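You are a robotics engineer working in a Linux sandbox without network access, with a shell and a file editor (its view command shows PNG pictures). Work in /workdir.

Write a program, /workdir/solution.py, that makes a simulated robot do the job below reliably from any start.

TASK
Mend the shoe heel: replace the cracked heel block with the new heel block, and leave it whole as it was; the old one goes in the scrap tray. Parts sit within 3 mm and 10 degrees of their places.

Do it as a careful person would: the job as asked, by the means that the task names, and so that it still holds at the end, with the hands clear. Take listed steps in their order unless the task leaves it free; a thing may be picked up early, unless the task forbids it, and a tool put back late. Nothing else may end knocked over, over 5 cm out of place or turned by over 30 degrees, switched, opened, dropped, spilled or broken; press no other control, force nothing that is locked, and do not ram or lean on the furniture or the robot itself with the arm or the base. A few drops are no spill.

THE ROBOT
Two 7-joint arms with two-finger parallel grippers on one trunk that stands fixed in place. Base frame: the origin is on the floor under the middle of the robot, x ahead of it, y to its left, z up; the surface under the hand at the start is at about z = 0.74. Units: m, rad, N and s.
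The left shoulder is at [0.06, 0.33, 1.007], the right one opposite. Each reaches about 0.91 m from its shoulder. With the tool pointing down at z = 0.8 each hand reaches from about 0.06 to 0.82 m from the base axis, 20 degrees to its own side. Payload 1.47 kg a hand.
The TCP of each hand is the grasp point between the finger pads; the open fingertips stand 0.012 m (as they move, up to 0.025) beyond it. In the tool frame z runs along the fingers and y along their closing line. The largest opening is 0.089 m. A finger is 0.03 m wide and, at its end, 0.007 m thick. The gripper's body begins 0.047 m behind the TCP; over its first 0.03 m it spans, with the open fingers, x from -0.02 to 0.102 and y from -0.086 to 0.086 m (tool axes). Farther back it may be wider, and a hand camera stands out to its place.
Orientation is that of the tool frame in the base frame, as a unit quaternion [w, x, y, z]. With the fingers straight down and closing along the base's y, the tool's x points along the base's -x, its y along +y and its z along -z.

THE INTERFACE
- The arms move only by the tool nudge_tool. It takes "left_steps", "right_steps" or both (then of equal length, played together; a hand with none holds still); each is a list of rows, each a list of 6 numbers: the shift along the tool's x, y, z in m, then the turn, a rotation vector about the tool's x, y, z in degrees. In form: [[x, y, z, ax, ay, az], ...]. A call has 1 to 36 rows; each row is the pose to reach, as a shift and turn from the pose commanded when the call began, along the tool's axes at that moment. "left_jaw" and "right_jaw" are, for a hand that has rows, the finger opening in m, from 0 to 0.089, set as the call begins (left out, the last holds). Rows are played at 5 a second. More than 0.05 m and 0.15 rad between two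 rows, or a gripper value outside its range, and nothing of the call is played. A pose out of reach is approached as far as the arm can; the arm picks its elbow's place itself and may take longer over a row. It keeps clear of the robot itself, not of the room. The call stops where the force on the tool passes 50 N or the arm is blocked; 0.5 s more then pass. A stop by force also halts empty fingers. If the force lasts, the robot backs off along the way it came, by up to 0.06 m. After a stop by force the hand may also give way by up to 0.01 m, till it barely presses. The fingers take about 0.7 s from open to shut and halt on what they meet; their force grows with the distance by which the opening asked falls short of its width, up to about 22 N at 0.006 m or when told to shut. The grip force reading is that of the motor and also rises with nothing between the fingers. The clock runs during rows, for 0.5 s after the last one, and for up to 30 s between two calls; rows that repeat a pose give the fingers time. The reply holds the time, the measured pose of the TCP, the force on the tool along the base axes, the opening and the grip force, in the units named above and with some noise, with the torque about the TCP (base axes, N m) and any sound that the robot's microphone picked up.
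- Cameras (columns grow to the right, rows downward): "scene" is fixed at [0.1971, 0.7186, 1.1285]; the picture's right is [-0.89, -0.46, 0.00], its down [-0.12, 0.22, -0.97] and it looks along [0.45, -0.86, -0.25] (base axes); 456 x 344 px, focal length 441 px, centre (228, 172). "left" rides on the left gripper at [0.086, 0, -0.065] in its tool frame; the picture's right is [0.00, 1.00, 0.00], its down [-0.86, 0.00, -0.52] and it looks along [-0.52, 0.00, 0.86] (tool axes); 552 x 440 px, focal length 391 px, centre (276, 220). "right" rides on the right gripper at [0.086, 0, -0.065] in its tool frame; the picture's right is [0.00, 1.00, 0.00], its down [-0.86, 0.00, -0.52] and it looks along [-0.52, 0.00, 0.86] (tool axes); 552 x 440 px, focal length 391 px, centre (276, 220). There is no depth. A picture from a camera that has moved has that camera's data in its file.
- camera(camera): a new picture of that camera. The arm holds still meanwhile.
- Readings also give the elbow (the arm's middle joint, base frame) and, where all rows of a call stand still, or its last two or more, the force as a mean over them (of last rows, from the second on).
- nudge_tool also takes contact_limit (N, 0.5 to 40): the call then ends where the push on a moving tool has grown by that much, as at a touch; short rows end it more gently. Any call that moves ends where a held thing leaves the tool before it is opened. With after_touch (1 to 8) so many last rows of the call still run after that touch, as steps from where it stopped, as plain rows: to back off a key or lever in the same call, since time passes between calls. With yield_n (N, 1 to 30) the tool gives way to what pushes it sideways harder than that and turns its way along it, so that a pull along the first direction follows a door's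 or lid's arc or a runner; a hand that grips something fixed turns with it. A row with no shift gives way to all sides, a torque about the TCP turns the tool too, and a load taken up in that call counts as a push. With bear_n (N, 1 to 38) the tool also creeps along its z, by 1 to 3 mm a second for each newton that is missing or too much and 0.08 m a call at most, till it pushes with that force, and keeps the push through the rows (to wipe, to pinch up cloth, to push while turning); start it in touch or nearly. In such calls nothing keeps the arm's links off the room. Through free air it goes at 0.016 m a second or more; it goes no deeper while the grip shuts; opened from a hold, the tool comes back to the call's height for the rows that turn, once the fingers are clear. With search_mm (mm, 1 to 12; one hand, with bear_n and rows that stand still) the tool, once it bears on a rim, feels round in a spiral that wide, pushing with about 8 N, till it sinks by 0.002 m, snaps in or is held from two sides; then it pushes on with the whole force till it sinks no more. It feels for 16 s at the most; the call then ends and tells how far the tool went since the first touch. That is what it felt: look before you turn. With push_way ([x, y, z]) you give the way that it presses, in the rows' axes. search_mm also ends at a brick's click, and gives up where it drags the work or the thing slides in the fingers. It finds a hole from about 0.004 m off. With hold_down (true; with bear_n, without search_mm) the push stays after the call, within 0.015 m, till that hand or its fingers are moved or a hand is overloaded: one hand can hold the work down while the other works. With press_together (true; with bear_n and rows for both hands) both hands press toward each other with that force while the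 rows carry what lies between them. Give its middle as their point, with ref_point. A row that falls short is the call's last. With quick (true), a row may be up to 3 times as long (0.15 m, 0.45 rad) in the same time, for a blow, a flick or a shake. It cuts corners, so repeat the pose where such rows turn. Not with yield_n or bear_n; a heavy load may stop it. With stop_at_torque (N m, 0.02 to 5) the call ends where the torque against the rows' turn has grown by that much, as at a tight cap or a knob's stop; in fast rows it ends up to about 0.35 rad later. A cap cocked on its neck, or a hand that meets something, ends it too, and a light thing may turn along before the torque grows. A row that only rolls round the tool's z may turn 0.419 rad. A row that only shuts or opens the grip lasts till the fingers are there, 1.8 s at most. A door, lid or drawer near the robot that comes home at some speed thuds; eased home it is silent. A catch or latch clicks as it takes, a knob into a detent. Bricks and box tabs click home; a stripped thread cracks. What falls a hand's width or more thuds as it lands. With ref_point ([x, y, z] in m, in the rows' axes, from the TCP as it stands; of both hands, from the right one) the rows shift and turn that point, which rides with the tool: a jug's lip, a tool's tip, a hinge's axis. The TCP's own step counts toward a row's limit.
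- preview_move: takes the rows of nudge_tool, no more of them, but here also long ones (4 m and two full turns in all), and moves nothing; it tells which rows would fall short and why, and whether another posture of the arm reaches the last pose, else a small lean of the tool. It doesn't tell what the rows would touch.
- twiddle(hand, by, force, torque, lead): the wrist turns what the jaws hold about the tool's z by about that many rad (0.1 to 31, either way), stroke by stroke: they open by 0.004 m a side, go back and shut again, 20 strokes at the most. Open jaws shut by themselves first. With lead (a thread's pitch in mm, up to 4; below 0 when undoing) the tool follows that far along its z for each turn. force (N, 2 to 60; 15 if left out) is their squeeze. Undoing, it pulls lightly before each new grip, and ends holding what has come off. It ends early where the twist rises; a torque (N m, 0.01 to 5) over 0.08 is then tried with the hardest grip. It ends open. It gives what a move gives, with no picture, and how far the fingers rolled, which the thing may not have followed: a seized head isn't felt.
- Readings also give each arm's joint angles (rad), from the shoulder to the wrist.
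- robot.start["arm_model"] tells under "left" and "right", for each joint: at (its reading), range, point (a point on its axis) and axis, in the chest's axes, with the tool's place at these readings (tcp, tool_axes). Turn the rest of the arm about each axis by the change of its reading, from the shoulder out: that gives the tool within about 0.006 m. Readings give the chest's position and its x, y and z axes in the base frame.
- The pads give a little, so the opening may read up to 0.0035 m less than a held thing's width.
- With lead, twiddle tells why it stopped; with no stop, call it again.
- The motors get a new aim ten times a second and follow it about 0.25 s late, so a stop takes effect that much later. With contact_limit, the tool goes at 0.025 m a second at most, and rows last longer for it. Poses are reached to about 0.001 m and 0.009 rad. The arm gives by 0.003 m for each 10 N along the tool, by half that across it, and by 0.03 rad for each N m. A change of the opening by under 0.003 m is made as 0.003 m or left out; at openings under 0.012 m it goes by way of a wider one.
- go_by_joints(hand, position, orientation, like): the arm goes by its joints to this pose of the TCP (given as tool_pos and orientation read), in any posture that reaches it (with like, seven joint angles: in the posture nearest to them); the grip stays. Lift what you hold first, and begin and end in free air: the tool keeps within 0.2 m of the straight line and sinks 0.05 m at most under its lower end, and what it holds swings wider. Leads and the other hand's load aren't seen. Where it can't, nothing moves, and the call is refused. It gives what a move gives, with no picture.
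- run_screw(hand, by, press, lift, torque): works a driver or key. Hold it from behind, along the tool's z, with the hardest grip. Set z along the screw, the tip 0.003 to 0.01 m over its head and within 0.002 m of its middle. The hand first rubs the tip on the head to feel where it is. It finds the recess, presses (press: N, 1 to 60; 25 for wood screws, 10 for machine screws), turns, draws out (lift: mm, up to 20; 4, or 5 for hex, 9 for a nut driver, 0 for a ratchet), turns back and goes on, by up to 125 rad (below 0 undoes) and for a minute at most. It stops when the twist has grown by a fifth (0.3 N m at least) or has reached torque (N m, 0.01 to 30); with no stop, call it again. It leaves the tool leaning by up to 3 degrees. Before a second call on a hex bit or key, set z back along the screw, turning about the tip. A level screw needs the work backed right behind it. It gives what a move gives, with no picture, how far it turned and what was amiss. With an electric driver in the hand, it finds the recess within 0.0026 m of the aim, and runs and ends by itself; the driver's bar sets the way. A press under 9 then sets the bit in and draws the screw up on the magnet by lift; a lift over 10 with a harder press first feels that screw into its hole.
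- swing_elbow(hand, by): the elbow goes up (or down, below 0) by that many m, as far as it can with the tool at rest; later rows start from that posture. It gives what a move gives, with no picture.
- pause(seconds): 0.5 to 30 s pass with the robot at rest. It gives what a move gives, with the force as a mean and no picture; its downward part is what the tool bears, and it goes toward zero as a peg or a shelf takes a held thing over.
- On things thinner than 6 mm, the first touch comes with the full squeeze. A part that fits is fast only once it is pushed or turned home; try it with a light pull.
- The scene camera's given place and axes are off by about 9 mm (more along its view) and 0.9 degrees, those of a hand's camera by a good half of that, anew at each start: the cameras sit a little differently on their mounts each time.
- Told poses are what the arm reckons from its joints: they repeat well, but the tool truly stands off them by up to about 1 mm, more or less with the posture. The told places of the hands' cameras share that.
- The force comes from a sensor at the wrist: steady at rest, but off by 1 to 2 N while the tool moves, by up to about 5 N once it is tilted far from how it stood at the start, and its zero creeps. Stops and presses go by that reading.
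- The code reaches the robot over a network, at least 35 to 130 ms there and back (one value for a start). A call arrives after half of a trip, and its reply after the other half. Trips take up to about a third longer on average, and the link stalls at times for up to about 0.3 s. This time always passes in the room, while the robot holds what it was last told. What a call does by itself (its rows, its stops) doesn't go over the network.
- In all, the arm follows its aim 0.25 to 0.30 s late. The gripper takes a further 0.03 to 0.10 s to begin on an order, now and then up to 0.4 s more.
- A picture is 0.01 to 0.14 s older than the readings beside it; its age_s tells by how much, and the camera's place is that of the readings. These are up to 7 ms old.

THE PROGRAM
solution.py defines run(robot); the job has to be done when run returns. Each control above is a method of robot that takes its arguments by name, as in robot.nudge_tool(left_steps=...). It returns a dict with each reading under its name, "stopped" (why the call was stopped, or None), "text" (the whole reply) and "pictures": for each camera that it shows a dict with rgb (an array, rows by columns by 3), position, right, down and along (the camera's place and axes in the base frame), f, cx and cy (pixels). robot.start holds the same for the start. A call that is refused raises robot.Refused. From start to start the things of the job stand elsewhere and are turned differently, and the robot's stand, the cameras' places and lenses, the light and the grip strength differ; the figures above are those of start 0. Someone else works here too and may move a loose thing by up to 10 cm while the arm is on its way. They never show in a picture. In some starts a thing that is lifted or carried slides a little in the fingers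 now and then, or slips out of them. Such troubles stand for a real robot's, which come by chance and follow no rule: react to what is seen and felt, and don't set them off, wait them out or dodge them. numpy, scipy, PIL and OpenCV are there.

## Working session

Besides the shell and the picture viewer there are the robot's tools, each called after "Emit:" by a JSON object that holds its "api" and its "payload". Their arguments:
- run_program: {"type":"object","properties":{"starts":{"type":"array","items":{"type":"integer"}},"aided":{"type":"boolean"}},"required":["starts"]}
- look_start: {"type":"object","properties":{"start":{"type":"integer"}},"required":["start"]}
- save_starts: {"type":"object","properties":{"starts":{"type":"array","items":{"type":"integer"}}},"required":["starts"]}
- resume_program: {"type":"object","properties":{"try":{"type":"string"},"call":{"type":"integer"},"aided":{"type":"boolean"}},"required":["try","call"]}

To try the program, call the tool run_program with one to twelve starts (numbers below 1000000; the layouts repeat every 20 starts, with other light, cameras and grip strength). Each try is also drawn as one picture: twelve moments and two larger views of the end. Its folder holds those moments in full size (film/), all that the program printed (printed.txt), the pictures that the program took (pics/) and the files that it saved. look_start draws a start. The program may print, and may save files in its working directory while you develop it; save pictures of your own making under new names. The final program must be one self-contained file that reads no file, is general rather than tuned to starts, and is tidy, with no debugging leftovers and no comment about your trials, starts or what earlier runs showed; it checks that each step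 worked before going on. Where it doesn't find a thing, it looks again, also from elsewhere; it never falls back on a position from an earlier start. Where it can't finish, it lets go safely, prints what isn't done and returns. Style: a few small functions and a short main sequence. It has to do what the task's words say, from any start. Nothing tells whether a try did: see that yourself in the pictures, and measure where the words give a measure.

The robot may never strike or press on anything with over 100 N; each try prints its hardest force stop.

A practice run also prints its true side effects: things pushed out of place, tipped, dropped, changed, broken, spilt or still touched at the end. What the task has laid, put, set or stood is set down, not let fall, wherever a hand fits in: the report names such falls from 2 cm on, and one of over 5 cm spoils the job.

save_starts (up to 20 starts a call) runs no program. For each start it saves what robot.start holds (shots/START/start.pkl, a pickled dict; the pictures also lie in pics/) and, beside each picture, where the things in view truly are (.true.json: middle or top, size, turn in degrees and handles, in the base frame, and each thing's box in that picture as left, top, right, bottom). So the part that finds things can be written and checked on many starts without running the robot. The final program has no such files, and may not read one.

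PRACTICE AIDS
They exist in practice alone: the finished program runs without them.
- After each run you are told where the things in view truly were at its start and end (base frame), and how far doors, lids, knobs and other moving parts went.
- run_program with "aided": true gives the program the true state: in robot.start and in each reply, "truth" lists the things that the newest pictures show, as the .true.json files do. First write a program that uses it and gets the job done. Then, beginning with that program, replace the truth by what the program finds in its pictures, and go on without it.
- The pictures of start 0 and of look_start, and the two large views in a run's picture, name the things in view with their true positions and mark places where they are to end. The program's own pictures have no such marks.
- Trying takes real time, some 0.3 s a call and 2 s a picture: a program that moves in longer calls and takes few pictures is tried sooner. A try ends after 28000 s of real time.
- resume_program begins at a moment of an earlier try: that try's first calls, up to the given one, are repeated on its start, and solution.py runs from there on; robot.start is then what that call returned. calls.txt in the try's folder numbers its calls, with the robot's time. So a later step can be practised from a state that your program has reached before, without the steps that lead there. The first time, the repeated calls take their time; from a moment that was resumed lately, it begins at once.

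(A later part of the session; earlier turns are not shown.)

```bash
cd /workdir && cat dev/build.sh && wc -l dev/p*.py dev/dbg.py && cat dev/p1_vision.py
```

```text
#!/bin/bash
cd /workdir
cat dev/p1_vision.py dev/p2_hand.py dev/p3_job.py > dev/core.py
if [ "$1" = final ]; then cp dev/core.py solution.py; else cat dev/core.py dev/dbg.py > solution.py; fi
python3 -c "import solution" && wc -l solution.py
  279 dev/p1_old.py
  370 dev/p1_vision.py
  137 dev/p2_hand.py
  444 dev/p3_job.py
   77 dev/dbg.py
 1307 total
"""Mend the shoe heel: take off the tip, the band and the cracked block, then stack the new block, the band and the tip.

Things are found by fitting their outlines to the pictures of the hand cameras. Poses are 4x4 matrices in the base frame.
"""
from collections import namedtuple
from contextlib import suppress
from itertools import chain

import cv2
import numpy as np
from numpy.linalg import inv, norm
from scipy.ndimage import maximum_filter1d
from scipy.spatial.transform import Rotation

UP = np.array([0, 0, 1.0])
TABLE, BOARD, BOARD_SIZE = 0.740, 0.752, np.array([0.24, 0.62])
TRAY_SIZE, TRAY_FLOOR = np.array([0.11, 0.09, 0.025]), 0.004
HOLE, POST_X, POST_TOP = 0.009, 0.0007, 0.8905
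WIDE, OPEN = 0.089, 0.060
CARRY_HEIGHT, CLEAR_HEIGHT = 0.82, 0.95
LIKELY, SURE = 0.35, 0.5

# seat: height of the part's middle on the heel; grip: height of the fingertips over its underside.
Part = namedtuple("Part", "name colour size seat grip")
LIFT = Part("heel lift", "brown", (0.0478, 0.0460, 0.008), 0.8470, None)
OLD = Part("cracked heel block", "grey", (0.0468, 0.0443, 0.025), 0.8635, 0.012)
NEW = Part("new heel block", "red", (0.0466, 0.0439, 0.025), 0.8635, 0.008)
BAND = Part("heel band", "gold", (0.0448, 0.0420, 0.009), 0.8805, 0.0017)
TIP = Part("rubber heel tip", "black", (0.0432, 0.0403, 0.011), 0.8905, 0.002)

# Ranges of brightness (as a share of the picture's bright parts), of red / green and of green / blue.
COLOURS = {"black": ((0.01, 0.3), (0.85, 1.6), (0.8, 2.2)), "grey": ((0.22, 0.75), (0.9, 1.25), (0.9, 1.55)),
           "brown": ((0.12, 0.65), (1.3, 2.3), (1.3, 60)), "gold": ((0.2, 3.0), (1.0, 1.55), (1.18, 60)),
           "red": ((0.08, 0.9), (2.2, 60), (0.5, 3.0)), "green": ((0.1, 1.1), (0.1, 0.8), (1.0, 3.0)),
           "pale": ((0.5, 3.0), (0.85, 1.07), (0.85, 1.17)), "wood": ((0.65, 3.0), (1.08, 1.4), (1.18, 1.7))}

# How far a fit may shift along x, y, z and turn about them.
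RESTING = (0.01, 0.01, 0.0002, 0.002, 0.002, 0.3)
LEANING = (0.01, 0.01, 0.001, 0.02, 0.02, 0.3)
FREE = (0.01, 0.01, 0.006, 0.15, 0.15, 0.3)

# Where a hand looks over the bench from, and its heading in degrees.
OVERVIEWS = [("right", (0.33, -0.20, 1.15), 160), ("left", (0.33, 0.20, 1.15), -160), ("left", (0.35, 0, 1.15), 180),
             ("left", (0.55, 0.15, 1.10), -90), ("left", (0.52, 0.15, 1.10), 90),
             ("right", (0.55, -0.15, 1.10), 90), ("right", (0.52, -0.15, 1.10), -90)]


class Mishap(Exception):
    """A step went wrong in a way that another attempt may mend."""


class Stuck(Exception):
    """The job can't go on."""


# ---------------------------------------------------------------- poses

def pose(xyz=(0, 0, 0), turn=(0, 0, 0)):
    """A pose, or a stack of them, from a place and a rotation vector."""
    xyz, turn = np.broadcast_arrays(np.asarray(xyz, float), np.asarray(turn, float))
    T = np.zeros(xyz.shape[:-1] + (4, 4))
    T[..., :3, :3] = Rotation.from_rotvec(turn.reshape(-1, 3).copy()).as_matrix().reshape(xyz.shape + (3,))
    T[..., :3, 3], T[..., 3, 3] = xyz, 1
    return T


def level(xyz, yaw):
    return pose(xyz, np.multiply.outer(yaw, UP))


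def flipped(T):
    return T @ pose(turn=(np.pi, 0, 0))


def downward(xyz, yaw):
    return flipped(level(xyz, yaw))


def raised(T, dz):
    return pose(UP * dz) @ T


def offset(A, B):
    """Shift and rotation vector that lead from A to B, in A's axes."""
    D = inv(A) @ B
    return np.r_[D[:3, 3], Rotation.from_matrix(D[:3, :3]).as_rotvec()]


def turned(T, vectors):
    return vectors @ np.swapaxes(T[..., :3, :3], -1, -2)


def placed(T, points):
    return turned(T, points) + T[..., None, :3, 3]


def heading(T):
    return np.arctan2(T[..., 1, 0], T[..., 0, 0])


def apart(A, B):
    """How far the rim of a small thing moves between two poses."""
    return norm(placed(A, 0.025 * np.eye(3)) - placed(B, 0.025 * np.eye(3)), axis=-1).max(-1)


def wrap(angle):
    return (angle + np.pi) % (2 * np.pi) - np.pi


def unit(v):
    return v / (norm(v, axis=-1, keepdims=True) + 1e-12)


def ramp(value, low, high):
    return np.clip((value - low) / (high - low), 0, 1)


def grid(*axes):
    return np.stack(np.meshgrid(*axes, indexing="ij"), -1).reshape(-1, len(axes))


def span(half, step):
    return step * np.arange(-round(half / step), round(half / step) + 1)


def circle(count):
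    return np.linspace(0, 2 * np.pi, count, endpoint=False)


# ---------------------------------------------------------------- shapes

# An edge sample is four vectors: point, direction, and the normals of the two faces that meet there.
# face: points that show the colour; stances: the poses in which the thing can rest on a plane.
Shape = namedtuple("Shape", "name edges face colour stances size")


def segment(start, end, face, other, count):
    points = np.linspace(start, end, 2 * count + 1)[1::2]
    return np.stack(np.broadcast_arrays(points, unit(np.subtract(end, start)), face, other), 1)


def rectangle(length, width, z, face, count):
    ends = np.array([(1, 1, 0), (-1, 1, 0), (-1, -1, 0), (1, -1, 0)]) * (length / 2, width / 2, 0) + UP * z
    sides = zip(np.roll(ends, 1, 0), ends)
    return np.concatenate([segment(a, b, face, unit(np.cross(b - a, UP)), count) for a, b in sides])


def rim(part, z, face):
    """The D-shaped outline of a part at height z; x points to its flat front."""
    front, side = part.size[0] / 2, part.size[1] / 2
    knee = 0.98 * side - front
    angle = np.linspace(0, np.pi, 41)[1::2]
    out = np.c_[-np.sin(angle), np.cos(angle), 0 * angle]
    arc = np.stack(np.broadcast_arrays(out * (0.98 * side, side, 0) + (knee, 0, z), np.cross(out, UP), out, face), 1)
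    flanks = [segment((knee, s * side, z), (front, s * side, z), (0, s, 0), face, 7) for s in (1, -1)]
    return np.concatenate([arc, segment((front, -side, z), (front, side, z), (1, 0, 0), face, 12), *flanks])


def post_square(size, z, face, count=4):
    """The outline of the post, or of the hole for it, which shows only along with its face."""
    edges = rectangle(size, size, z, face, count)
    edges[:, 0, 0] += POST_X
    edges[:, 3] = face
    return edges


def patch(half_length, half_width, z):
    return np.delete(grid((-1, 0, 1), (-1, 0, 1), [1]), 4, 0) * (half_length, half_width, z)


def stances(part):
    """How a part can rest on a plane: flat and, if it is thick, on a flank or on its front."""
    front, side, top = np.divide(part.size, 2)
    on_front = pose(UP * front, (np.pi / 2, 0, 0)) @ pose(turn=-np.pi / 2 * UP)
    return [pose(UP * top)] + [pose(UP * side, (np.pi / 2, 0, 0)), on_front] * int(top > 0.01)


def part_shape(part):
    """A loose part about its middle. The tip shows no hole."""
    front, side, top = np.divide(part.size, 2)
    edges = [rim(part, top, UP), rim(part, 0.0005 - top, -UP)]
    for s in (1, -1):
        edges.append(segment((front, s * side, -top), (front, s * side, top), (1, 0, 0), (0, s, 0), int(top / 0.003)))
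        edges += [post_square(HOLE, s * top, s * UP)] * (part is not TIP)
    return Shape(part.name, np.concatenate(edges), patch(0.012, 0.012, top), part.colour, stances(part), part.size)


def heel_shape(stack):
    """The parts on the post, in a frame on the floor under the heel."""
    top, z = stack[-1], stack[-1].seat + stack[-1].size[2] / 2
    edges = [rim(top, z, UP)] + [rim(part, part.seat - part.size[2] / 2, -UP) for part in stack[-2:]]
    if top is not TIP:
        edges += [post_square(0.004, POST_TOP, UP), post_square(0.0082, POST_TOP - 0.005, UP, 8)]
    return Shape("heel", np.concatenate(edges), patch(0.012, 0.012, z), top.colour, [pose(-UP * BOARD)], None)


TRAY = Shape("scrap tray", np.concatenate([rectangle(*TRAY_SIZE[:2], s * TRAY_SIZE[2] / 2, s * UP, 14) for s in (1, -1)]),
             patch(0.035, 0.025, 0), "green", [pose(UP * TRAY_SIZE[2] / 2)], TRAY_SIZE)


def finger_reach(opening):
    """How far the fingertips stand beyond the TCP at this opening."""
    return np.sqrt(0.055 ** 2 - (opening / 2 - 0.00894) ** 2) - 0.03004


def hand_points(opening):
    """Points on the wedge-shaped fingers, the gripper's body and the camera, in the tool frame."""
    outline = np.array([(0, 0), (7, 0), (10.5, 5), (14, 10), (17, 15), (20, 21), (30, 40), (42, 58), (42, 90)]) / 1000
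    fingers = [(x, s * (opening / 2 + out), finger_reach(opening) - back)
               for x in (-0.016, 0, 0.016) for s in (1, -1) for out, back in outline]
    body = grid((-0.04, 0.04), (-0.05, 0, 0.05), [-0.06])
    return np.r_[fingers, body, grid((0.07, 0.102), (-0.02, 0.02), [-0.047])]


def finger_edges():
    """The outline of the wide open fingers as their own camera sees it, in the tool frame."""
    lines = np.array([[(10, 44.6, 22.05), (-10, 44.6, 21.85)], [(-13.7, 44.6, 18), (-13.8, 44.6, 0)],
                      [(16.7, 46.4, 20.83), (16.7, 49.9, 20.83)], [(16.7, 51.36, 19), (16.7, 51.37, 10)],
                      [(8.7, 58.33, 2), (8.7, 58.4, -14)]]) / 1000 - UP * 0.012
    return np.concatenate([segment(*line * (1, s, 1), -UP, -UP, 8) for line in lines for s in (1, -1)])


def grips(part, T=np.eye(4)):
    """Tool poses in the frame of a part at T: twice across its flanks and twice along it, or else across its faces."""
    stance = max(stances(part), key=lambda stance: stance[2, :3] @ T[2, :3])
    _, width, height = abs(stance[:3, :3]) @ part.size
    z = max(part.grip, height - 0.017) + finger_reach(width)
    yaws = (0, 180, 90, -90) if stance[2, 2] > 0.5 else (0, 180, 0, 180)
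    return inv(stance) @ downward([(0.002, 0, z)] * 2 + [(0, 0, z)] * 2, np.radians(yaws))


# ---------------------------------------------------------------- pictures

class Shot:
    """A picture, the pose of its camera, and the pixels that the hand leaves clear."""

    def __init__(self, picture, camera):
        self.camera, self.f = camera, picture["f"]
        self.centre = np.array([picture["cx"], picture["cy"]]) - 0.5
        rgb = picture["rgb"].astype(np.float32) / 255
        self.lab = cv2.cvtColor(cv2.GaussianBlur(rgb, (0, 0), 0.6), cv2.COLOR_RGB2Lab)
        r, g, b = cv2.split(cv2.GaussianBlur(rgb, (0, 0), 1.5) + 0.02)
        self.tone = np.log(np.dstack([(r + g + b) / np.percentile(r + g + b, 80), r / g, g / b])).astype(np.float32)
        self.clear = np.ones(rgb.shape[:2], np.uint8)

    def project(self, points):
        local = (points - self.camera[:3, 3]) @ self.camera[:3, :3]
        return self.centre + self.f * local[..., :2] / np.maximum(local[..., 2:], 1e-3)

    def hide(self, points):
        cv2.fillConvexPoly(self.clear, cv2.convexHull(self.project(points).round().astype(np.int32)), 0)

    def edges(self, edges, T):
        """Pixels, image normals, pixels per metre and visibility of edge samples at pose(s) T."""
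        points = placed(T, edges[:, 0])
        pixels = self.project(points)
        along = unit(self.project(points + 1e-4 * turned(T, edges[:, 1])) - pixels)
        sight = self.camera[:3, 3] - points
        distance = norm(sight, axis=-1)
        facing = np.maximum(*[(turned(T, edges[:, k]) * sight).sum(-1) for k in (2, 3)]) / distance
        seen = (facing > 0.05) & (sample(self.clear, pixels) > 0)
        return pixels, along[..., ::-1] * (-1, 1), self.f / distance, seen

    def nearest_edges(self, pixels, normals, reach):
        """Offset along each normal to the best colour edge within reach, and that edge's strength."""
        steps = span(reach + 1, 0.5)
        line = pixels[:, None] + steps[:, None] * normals[:, None]
        sideways = np.reshape([-1.5, 0, 1.5], (3, 1, 1, 1)) * normals[:, None, ::-1] * (-1, 1)
        colours, clear = sample(self.lab, line + sideways).mean(0), sample(self.clear, line)
        slope, steps = norm(colours[:, 4:] - colours[:, :-4], axis=-1) * clear[:, 4:] * clear[:, :-4], steps[2:-2]
        best = (slope * np.exp(-0.5 * (steps / reach) ** 2)).argmax(1)
        peak = slope[np.arange(len(best)), best]
        weights = np.maximum(slope - 0.6 * peak[:, None], 0) * (abs(steps - steps[best, None]) <= 1.5)
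        return weights @ steps / (weights.sum(1) + 1e-9), peak

    def likeness(self, colour, points):
        """How much the picture shows the colour at these points, from 0 to 1, and which of them it shows at all."""
        pixels = self.project(points)
        tone, (low, high) = sample(self.tone, pixels), np.log(COLOURS[colour]).T
        return ramp(np.minimum(tone - low, high - tone) / (0.3, 0.08, 0.1), -1, 0).min(-1), sample(self.clear, pixels)


def sample(image, pixels):
    """The image at any array of pixels; zero outside of it."""
    flat = pixels.reshape(-1, 2).astype(np.float32)
    rows = np.resize(flat, (len(flat) // 1024 + 1, 1024, 2))
    values = cv2.remap(image, rows, None, cv2.INTER_LINEAR).reshape((-1,) + image.shape[2:])
    return values[:len(flat)].reshape(pixels.shape[:-1] + image.shape[2:])


def tint(shots, colour, points):
    """The share of each group of points that shows the colour."""
    like, seen = np.concatenate([shot.likeness(colour, points) for shot in shots], -1)
    return (like * seen).sum(-1) / np.maximum(seen.sum(-1), 0.6 * points.shape[-2])


def contrast(shots, edges, poses, slack):
    """For each pose, how much the colour changes across its outline, give or take slack metres."""
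    total, count = 0, 8
    for shot in shots:
        pixels, normals, scale, seen = shot.edges(edges[::2], poses)
        across = normals * (slack * scale)[..., None]
        change = norm(sample(shot.lab, pixels + across) - sample(shot.lab, pixels - across), axis=-1)
        total, count = total + (seen * change / (change + 15)).sum(-1), count + seen.sum(-1)
    return total / count


def fit(shots, edges, T, spread, reaches):
    """Pull a pose onto the pictures' edges. Returns it with the share of its visible outline that lies on one."""
    axes = np.kron(np.eye(2), T[:3, :3]) / np.reshape(spread, (6, 1))
    start, stiffness, nudges = T, axes.T @ axes, pose(*np.hsplit(1e-5 * np.eye(6), 2))
    for reach in reaches:
        found = []
        for shot in shots:
            pixels, normals, _, seen = shot.edges(edges, T)
            if seen.sum() >= 12:
                moved = shot.project(placed(T @ nudges, edges[seen, 0])) - pixels[seen]
                found.append(((moved * normals[seen]).sum(-1).T / 1e-5,
                              *shot.nearest_edges(pixels[seen], normals[seen], reach)))
        if not found:
            return T, 0.0
        J, miss, strength = map(np.concatenate, zip(*found))
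        step = np.zeros(6)
        for scale in (1, 0.4, 0.25):
            w = ramp(strength, 1, 14) / (1 + ((miss - J @ step) / (scale * reach)) ** 2) ** 2 / (0.4 * reach) ** 2
            step = np.linalg.solve(J.T * w @ J + stiffness, J.T * w @ miss - stiffness @ offset(start, T))
        T = T @ pose(step[:3], step[3:])
    return T, (ramp(strength, 3, 9) * ramp(abs(miss), 1.8, 0.8)).sum() / (len(miss) + 4)


def best_fit(shots, edges, poses, spread, slack, tries):
    """Rank rough poses, fit the most promising ones, and return the best with its share."""
    chunks = np.array_split(poses, len(poses) // 2000 + 1)
    scores, fits = np.concatenate([contrast(shots, edges, chunk, slack) for chunk in chunks]), []
    while len(fits) < tries and scores.max() >= 0:
        T = poses[scores.argmax()]
        distance = norm(placed(T, edges[:, 0]).mean(0) - shots[-1].camera[:3, 3])
        fits.append(fit(shots, edges, T, spread, np.geomspace(max(3, 1.5 * slack * shots[-1].f / distance), 2.5, 7)))
        scores[apart(poses, T) < 3 * slack] = -1
    return max(fits, key=lambda found: found[1])


def search(shots, shape, planes, spread, slack):
    """The best match for a shape that rests on one of these planes, any way round, and its quality from 0 to 1."""
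    spins, found = level((0, 0, 0), circle(24)), [(None, 0.0)]
    for stance, trust in zip(shape.stances, (1, 0.9, 0.9)):
        likely = planes[tint(shots, shape.colour, placed(planes @ stance, shape.face)) > 0.4]
        if len(likely):
            rough = [contrast(shots, shape.edges[::2], likely @ spin @ stance, 1.5 * slack) for spin in spins[::3]]
            poses = likely[np.argsort(-np.max(rough, 0))[:150], None] @ spins @ stance
            T, share = best_fit(shots, shape.edges, poses.reshape(-1, 4, 4), spread, slack, 6)
            found.append((T, trust * share * ramp(tint(shots, shape.colour, placed(T, shape.face)), 0.1, 0.6)))
    return max(found, key=lambda match: match[1])


def find_board(shots):
    """The pale board on the wood, in a frame on the floor under its middle, and the quality of the match."""
    inside, outline, outside = [rectangle(*BOARD_SIZE + margin, BOARD, UP, 16) for margin in (-0.03, 0, 0.03)]
    x, y, yaw = grid(0.56 + span(0.24, 0.012), span(0.36, 0.015), span(0.4, 0.05)).T
    poses = level(np.c_[x, y, 0 * x], yaw)
    scores = tint(shots, "pale", placed(poses, inside[::2, 0])) * tint(shots, "wood", placed(poses, outside[::2, 0]))
    return best_fit(shots, outline, poses[np.argsort(-scores)[:20]], RESTING, 0.01, 2)


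def camera_mount(pictures, mount):
    """Correct a hand camera's pose in the tool frame from where the open fingers show in its pictures."""
    shots = [Shot(picture, np.eye(4)) for picture in pictures]
    shifts = pose(grid(span(0.016, 0.002), span(0.016, 0.002), span(0.016, 0.004)))
    tool, share = best_fit(shots, finger_edges(), shifts @ inv(mount), [0.01] * 6, 0.0012, 4)
    return inv(tool) if share > 0.6 else mount
```

```bash
cd /workdir && cat dev/p2_hand.py && cat dev/dbg.py
```

```text
# ---------------------------------------------------------------- one arm

class Hand:
    """An arm with its gripper and camera. hold is the pose of the held part in the tool frame."""

    def __init__(self, robot, side):
        start, picture = robot.start, robot.start["pictures"][side]
        self.robot, self.side, self.sign = robot, side, 1 if side == "left" else -1
        self.shoulder = start["chest position"] + np.dot(start["arm_model"][side]["point"][0], start["chest axes"])
        self.home = downward((0.30, 0.42 * self.sign, 1.13), -1.2 * self.sign)
        self.part, self.hold, self.bias, self.snaps = None, None, None, 0
        self.read(start)
        axes = Rotation.from_matrix(np.c_[picture["right"], picture["down"], picture["along"]])
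        self.mount = self.given_mount = inv(self.tool) @ pose(picture["position"], axes.as_rotvec())
        self.aim, self.finger_pictures = self.tool, [picture]

    def read(self, reply):
        quaternion = np.roll(reply[self.side + "_orientation"], -1)
        self.tool = pose(reply[self.side + "_tool_pos"], Rotation.from_quat(quaternion).as_rotvec())
        self.opening, self.stopped = reply[self.side + "_gripper_width"], reply["stopped"]
        self.wrist = self.sign * reply[self.side + "_joint angles"][6]
        self.snaps += "snap" in reply["text"]

    def bearing(self, T):
        return np.arctan2(T[..., 1, 3] - self.shoulder[1], T[..., 0, 3] - self.shoulder[0])

    def comfort(self, tools):
        """0 for poses well within the reach of the arm and the turn of the wrist, falling steeply near their ends."""
        reach = norm(tools[..., :2, 3] - 0.2 * tools[..., :2, 2] - self.shoulder[:2], axis=-1)
        twist = np.degrees(abs(wrap(heading(tools) - self.bearing(tools))))
        return -(np.maximum(reach - 0.65, 0) / 0.045) ** 2 - (np.maximum(twist - 110, 0) / 45) ** 2

    def held_corners(self):
        return placed(self.hold, grid(*[(-0.5, 0.5)] * 3) * self.part.size)

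    def outline(self):
        return np.r_[hand_points(self.opening), self.held_corners()] if self.part else hand_points(OPEN)

    def play(self, path, jaw=None, **options):
        """Send poses to the arm as rows, and notice if the held part is gone."""
        if jaw is not None:
            options[self.side + "_jaw"] = float(jaw)
        for batch in np.split(np.array(path), range(36, len(path), 36)):
            options[self.side + "_steps"] = [(offset(self.aim, T) * np.repeat([1, 180 / np.pi], 3)).tolist() for T in batch]
            self.read(self.robot.nudge_tool(**options))
            self.aim = batch[-1]
            if self.stopped or apart(self.aim, self.tool) > 0.01:
                break
        # The robot takes the pose reached as the commanded one: wholly when it is far off, else in part.
        shift, turn = np.split(offset(self.aim, self.tool), 2)
        self.aim = self.aim @ pose(shift * (1 if self.stopped or norm(shift) > 0.003 else 0.6),
                                   turn * (1 if norm(turn) > 0.025 else 0.25))
        if self.part and ("left the tool" in str(self.stopped) or self.opening < self.width(self.part, self.hold) - 0.006):
            part, self.part = self.part, None
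            raise Mishap(f"the {part.name} slipped out of the fingers")

    def move(self, *goals, step=0.04, rest=2, **options):
        """Go through the goals in straight lines and come to rest."""
        path = [self.aim]
        for goal in goals:
            change = offset(path[-1], goal)
            count = int(max(norm(change[:3]) / step, norm(change[3:]) / 0.14)) + 1
            path += list(path[-1] @ pose(*np.hsplit(np.linspace(0, change, count + 1)[1:], 2)))
        self.play(path[1:] + path[-1:] * rest, **options)

    def way(self, goal):
        """Upright poses along the straight line to a goal, turning the way round that the wrist allows."""
        wrist = self.wrist + wrap(self.bearing(self.aim) - self.bearing(goal))
        turn = wrap(wrist + heading(goal) - heading(self.aim)) - wrist
        count = int(max(norm(goal[:2, 3] - self.aim[:2, 3]) / 0.032, abs(turn) / 0.135)) + 2
        return downward(np.linspace(self.aim[:3, 3], goal[:3, 3], count), heading(self.aim) + np.linspace(0, turn, count))

    def travel(self, *goals, jaw=None):
        self.move(*goals, jaw=jaw)
        if not self.stopped and apart(self.tool, goals[-1]) > 0.003:
            self.move(raised(goals[-1], max(0, self.tool[2, 3] - goals[-1][2, 3])), goals[-1])
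        if self.stopped or apart(self.tool, goals[-1]) > 0.02:
            raise Mishap(f"the {self.side} arm didn't get where it was sent")

    def feel(self, goal, beyond=0.0, step=0.005, limit=4):
        """Go gently to the goal, or a little below it, or till a touch. Returns the height left over."""
        self.move(raised(goal, -beyond), step=step, rest=1, contact_limit=limit)
        return self.tool[2, 3] - goal[2, 3]

    def back_off(self, distance, step=0.02):
        self.move(self.aim @ pose(-UP * distance), step=step)

    @staticmethod
    def width(part, hold):
        return part.size[abs(hold[1, :3]).argmax()]

    def grasp(self, part, T):
        """Shut the fingers on a part that is seen at T; they centre it and square it up between them."""
        self.move(jaw=0, rest=5)
        hold = inv(self.tool) @ T
        if not -0.003 < self.opening - self.width(part, hold) < 0.0025:
            raise Mishap(f"the fingers didn't close on the {part.name} as they should")
        across = hold[:3, :3] @ np.round(hold[1, :3])
        self.part, self.bias = part, None
        self.hold = pose(hold[:3, 3] * (1, 0, 1), np.cross(across, (0, 1, 0))) @ pose(-hold[:3, 3]) @ hold

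    def let_go(self):
        self.part = None
        self.move(jaw=min(self.opening + 0.007, WIDE), rest=4)
        self.back_off(0.05)

    def look(self):
        """Take a picture, measure in it how the held part sits, and mask the part and the fingers."""
        picture = self.robot.camera(camera=self.side)["pictures"][self.side]
        if self.opening > WIDE - 0.001 and len(self.finger_pictures) < 4:
            self.finger_pictures.append(picture)
            self.mount = camera_mount(self.finger_pictures, self.given_mount)
        shot = Shot(picture, self.mount)
        for s in (1, -1):
            across = s * (self.opening / 2 + np.array([-0.0005, 0.016]))
            shot.hide(grid((-0.016, 0.018), across, (-0.04, finger_reach(self.opening) - 0.001)))
        if self.part:
            self.measure_hold(shot)
            shot.hide(self.held_corners())
        shot.camera = self.tool @ self.mount
        return shot

    def measure_hold(self, shot):
        """Follow the part as it slides between the pads. The first picture, of a known hold, gives the fit's bias."""
        seen = self.hold if self.bias is None else self.hold @ inv(self.bias)
        for swing in (0, 0.5):
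            slides = grid(span(0.01, 0.002), [0], span(0.006, 0.002), [0], span(swing, 0.1), [0])
            poses = pose(seen[:3, 3] + slides[:, :3], slides[:, 3:]) @ pose(-seen[:3, 3]) @ seen
            spread = (0.005, 0.001, 0.003, 0.01, 0.02 + swing / 5, 0.01)
            T, share = best_fit([shot], part_shape(self.part).edges, poses, spread, 0.0012, 3)
            if share > 0.45:
                if self.bias is None:
                    self.bias = inv(T) @ self.hold if apart(T, self.hold) < 0.004 else np.eye(4)
                self.hold = T @ self.bias
                return


# ================= debugging wrapper (development only)
import pickle as _pk, traceback as _tb, time as _tm, builtins as _bi
_LOG, _TXT, _TRUTH = [], [], {}
_clock = [0.0, 0]
def _say(*a):
    _TXT.append('%6.1f c%-3d ' % tuple(_clock) + ' '.join(str(x) for x in a))
def print(*a):
    _say('PRINT', *a); _bi.print('%.0f' % _clock[0], *a)
def _fmt(T):
    return 'None' if T is None else '(%.4f %.4f %.4f) y%.1f t%.1f' % (*T[:3, 3], np.degrees(heading(T)), np.degrees(np.arccos(min(1, abs(T[2, 2])))))
def _err(T, name, dz=0):
    t = _TRUTH.get(name)
    if T is None or t is None: return ''
    d = (T[:3, 3] + (0, 0, dz) - t['centre']) * 1000
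    return 'ERR %.1f %.1f %.1f yaw %.1f (true tilt %s)' % (*d, np.degrees(wrap(heading(T) - np.radians(t['yaw']))), t.get('tilt'))
class _Proxy:
    def __init__(s, robot): s.r = robot; s.start = robot.start; s.Refused = robot.Refused; s.n = 0
    def __getattr__(s, name):
        def call(**kw):
            rep = getattr(s.r, name)(**kw); _clock[1] += 1
            if 'time_s' in rep: _clock[0] = rep['time_s']
            if name == 'camera':
                _TRUTH.clear(); _TRUTH.update({t['name']: t for t in rep.get('truth', []) if 'centre' in t})
            elif name == 'nudge_tool':
                h = 'left' if 'left_steps' in kw else 'right'
                extra = [l for l in rep['text'].split('\n') if l.strip() and not l.startswith(('left_', 'right_', 'chest', 'time_s', 'left joints', 'right joints'))]
                _say('   ', h[0], len(kw[h + '_steps']), {k: v for k, v in kw.items() if 'steps' not in k} or '', rep[h + '_tool_pos'], 'F', rep[h + '_force'], 'w', rep[h + '_gripper_width'], 'j7 %.0f' % np.degrees(rep[h + '_joint angles'][6]), (rep['stopped'] or '')[:90], [e[:150] for e in extra if not e.startswith('stopped')] or '')
            return rep
        return call
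_look, _search, _mh, _play = Hand.look, search, Hand.measure_hold, Hand.play
_cur = {}
def _wrap_look(self):
    cam = self.robot.camera
    def spy(**kw):
        rep = cam(**kw); _cur['pic'] = rep['pictures'][self.side]; _cur['truth'] = rep.get('truth'); return rep
    self.robot.camera = spy
    entry = dict(side=self.side, tool=self.tool, opening=self.opening, part=self.part and self.part.name, hold=self.hold, t=_clock[0])
    _say('LOOK #%d' % len(_LOG), self.side, _fmt(self.tool)); _LOG.append(entry)
    try: shot = _look(self)
    finally:
        del self.robot.camera
        entry.update(pic=_cur['pic'], truth=_cur['truth'], mount=self.mount, hold_after=self.hold)
    shot.index = len(_LOG) - 1
    return shot
Hand.look = _wrap_look
def search(shots, shape, places, spread, slack):
    t0 = _tm.process_time(); T, q = _search(shots, shape, places, spread, slack)
    _say('  search', shape.name, shape.colour, [s.index for s in shots], len(places), 'free' if spread is FREE else '', 'q %.2f' % q, _fmt(T), _err(T, 'heel lift', 0.847) if shape.name == 'heel' else _err(T, shape.name), '%.1fs' % (_tm.process_time() - t0))
    _LOG[shots[-1].index].setdefault('found', []).append((shape.edges, T, q, shape.name))
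    return T, q
_bf = best_fit
def best_fit(*a):
    out = _bf(*a); _cur['share'] = out[1]; _cur['T'] = out[0]; return out
def _wrap_mh(self, shot):
    before = self.hold; _mh(self, shot); o = offset(before, self.hold)
    _say('  hold', self.part.name, 'q %.2f' % _cur['share'], 'at', (self.hold[:3, 3] * 1000).round(1), 'change', (o[:3] * 1000).round(1), np.degrees(o[3:]).round(1), 'bias', self.bias is not None and (offset(np.eye(4), self.bias) * np.repeat([1000, 57.3], 3))[[0, 2, 4]].round(1), _err(self.tool @ self.hold, self.part.name))
    _LOG[-1].setdefault('found', []).append((part_shape(self.part).edges, self.tool @ _cur['T'], _cur['share'], 'hold'))
Hand.measure_hold = _wrap_mh
def _trace(cls, name):
    f = getattr(cls, name)
    def g(self, *a, **k):
        _say('>>', name, *[x.name for x in a if hasattr(x, 'name')], *[_fmt(x) for x in a if isinstance(x, np.ndarray) and x.shape == (4, 4)])
        out = f(self, *a, **k)
        if name == 'feel': _say('<< left %.1f mm' % (out * 1000))
        return out
    setattr(cls, name, g)
for _n in ('pick', 'park', 'scrap', 'mount', 'set_down', 'recover', 'on_heel', 'press_home', 'turn_over'): _trace(Worker, _n)
_trace(Hand, 'feel')
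_run = run
def run(robot):
    try: _run(_Proxy(robot))
    except Exception: _say(_tb.format_exc()); _bi.print(_tb.format_exc()[-700:])
    finally:
        _bi.print('t=%.0f calls=%d pics=%d' % (_clock[0], _clock[1], len(_LOG)))
        open('log.txt', 'w').write('\n'.join(_TXT) + '\n'); _pk.dump(_LOG, open('log.pkl', 'wb'))
```

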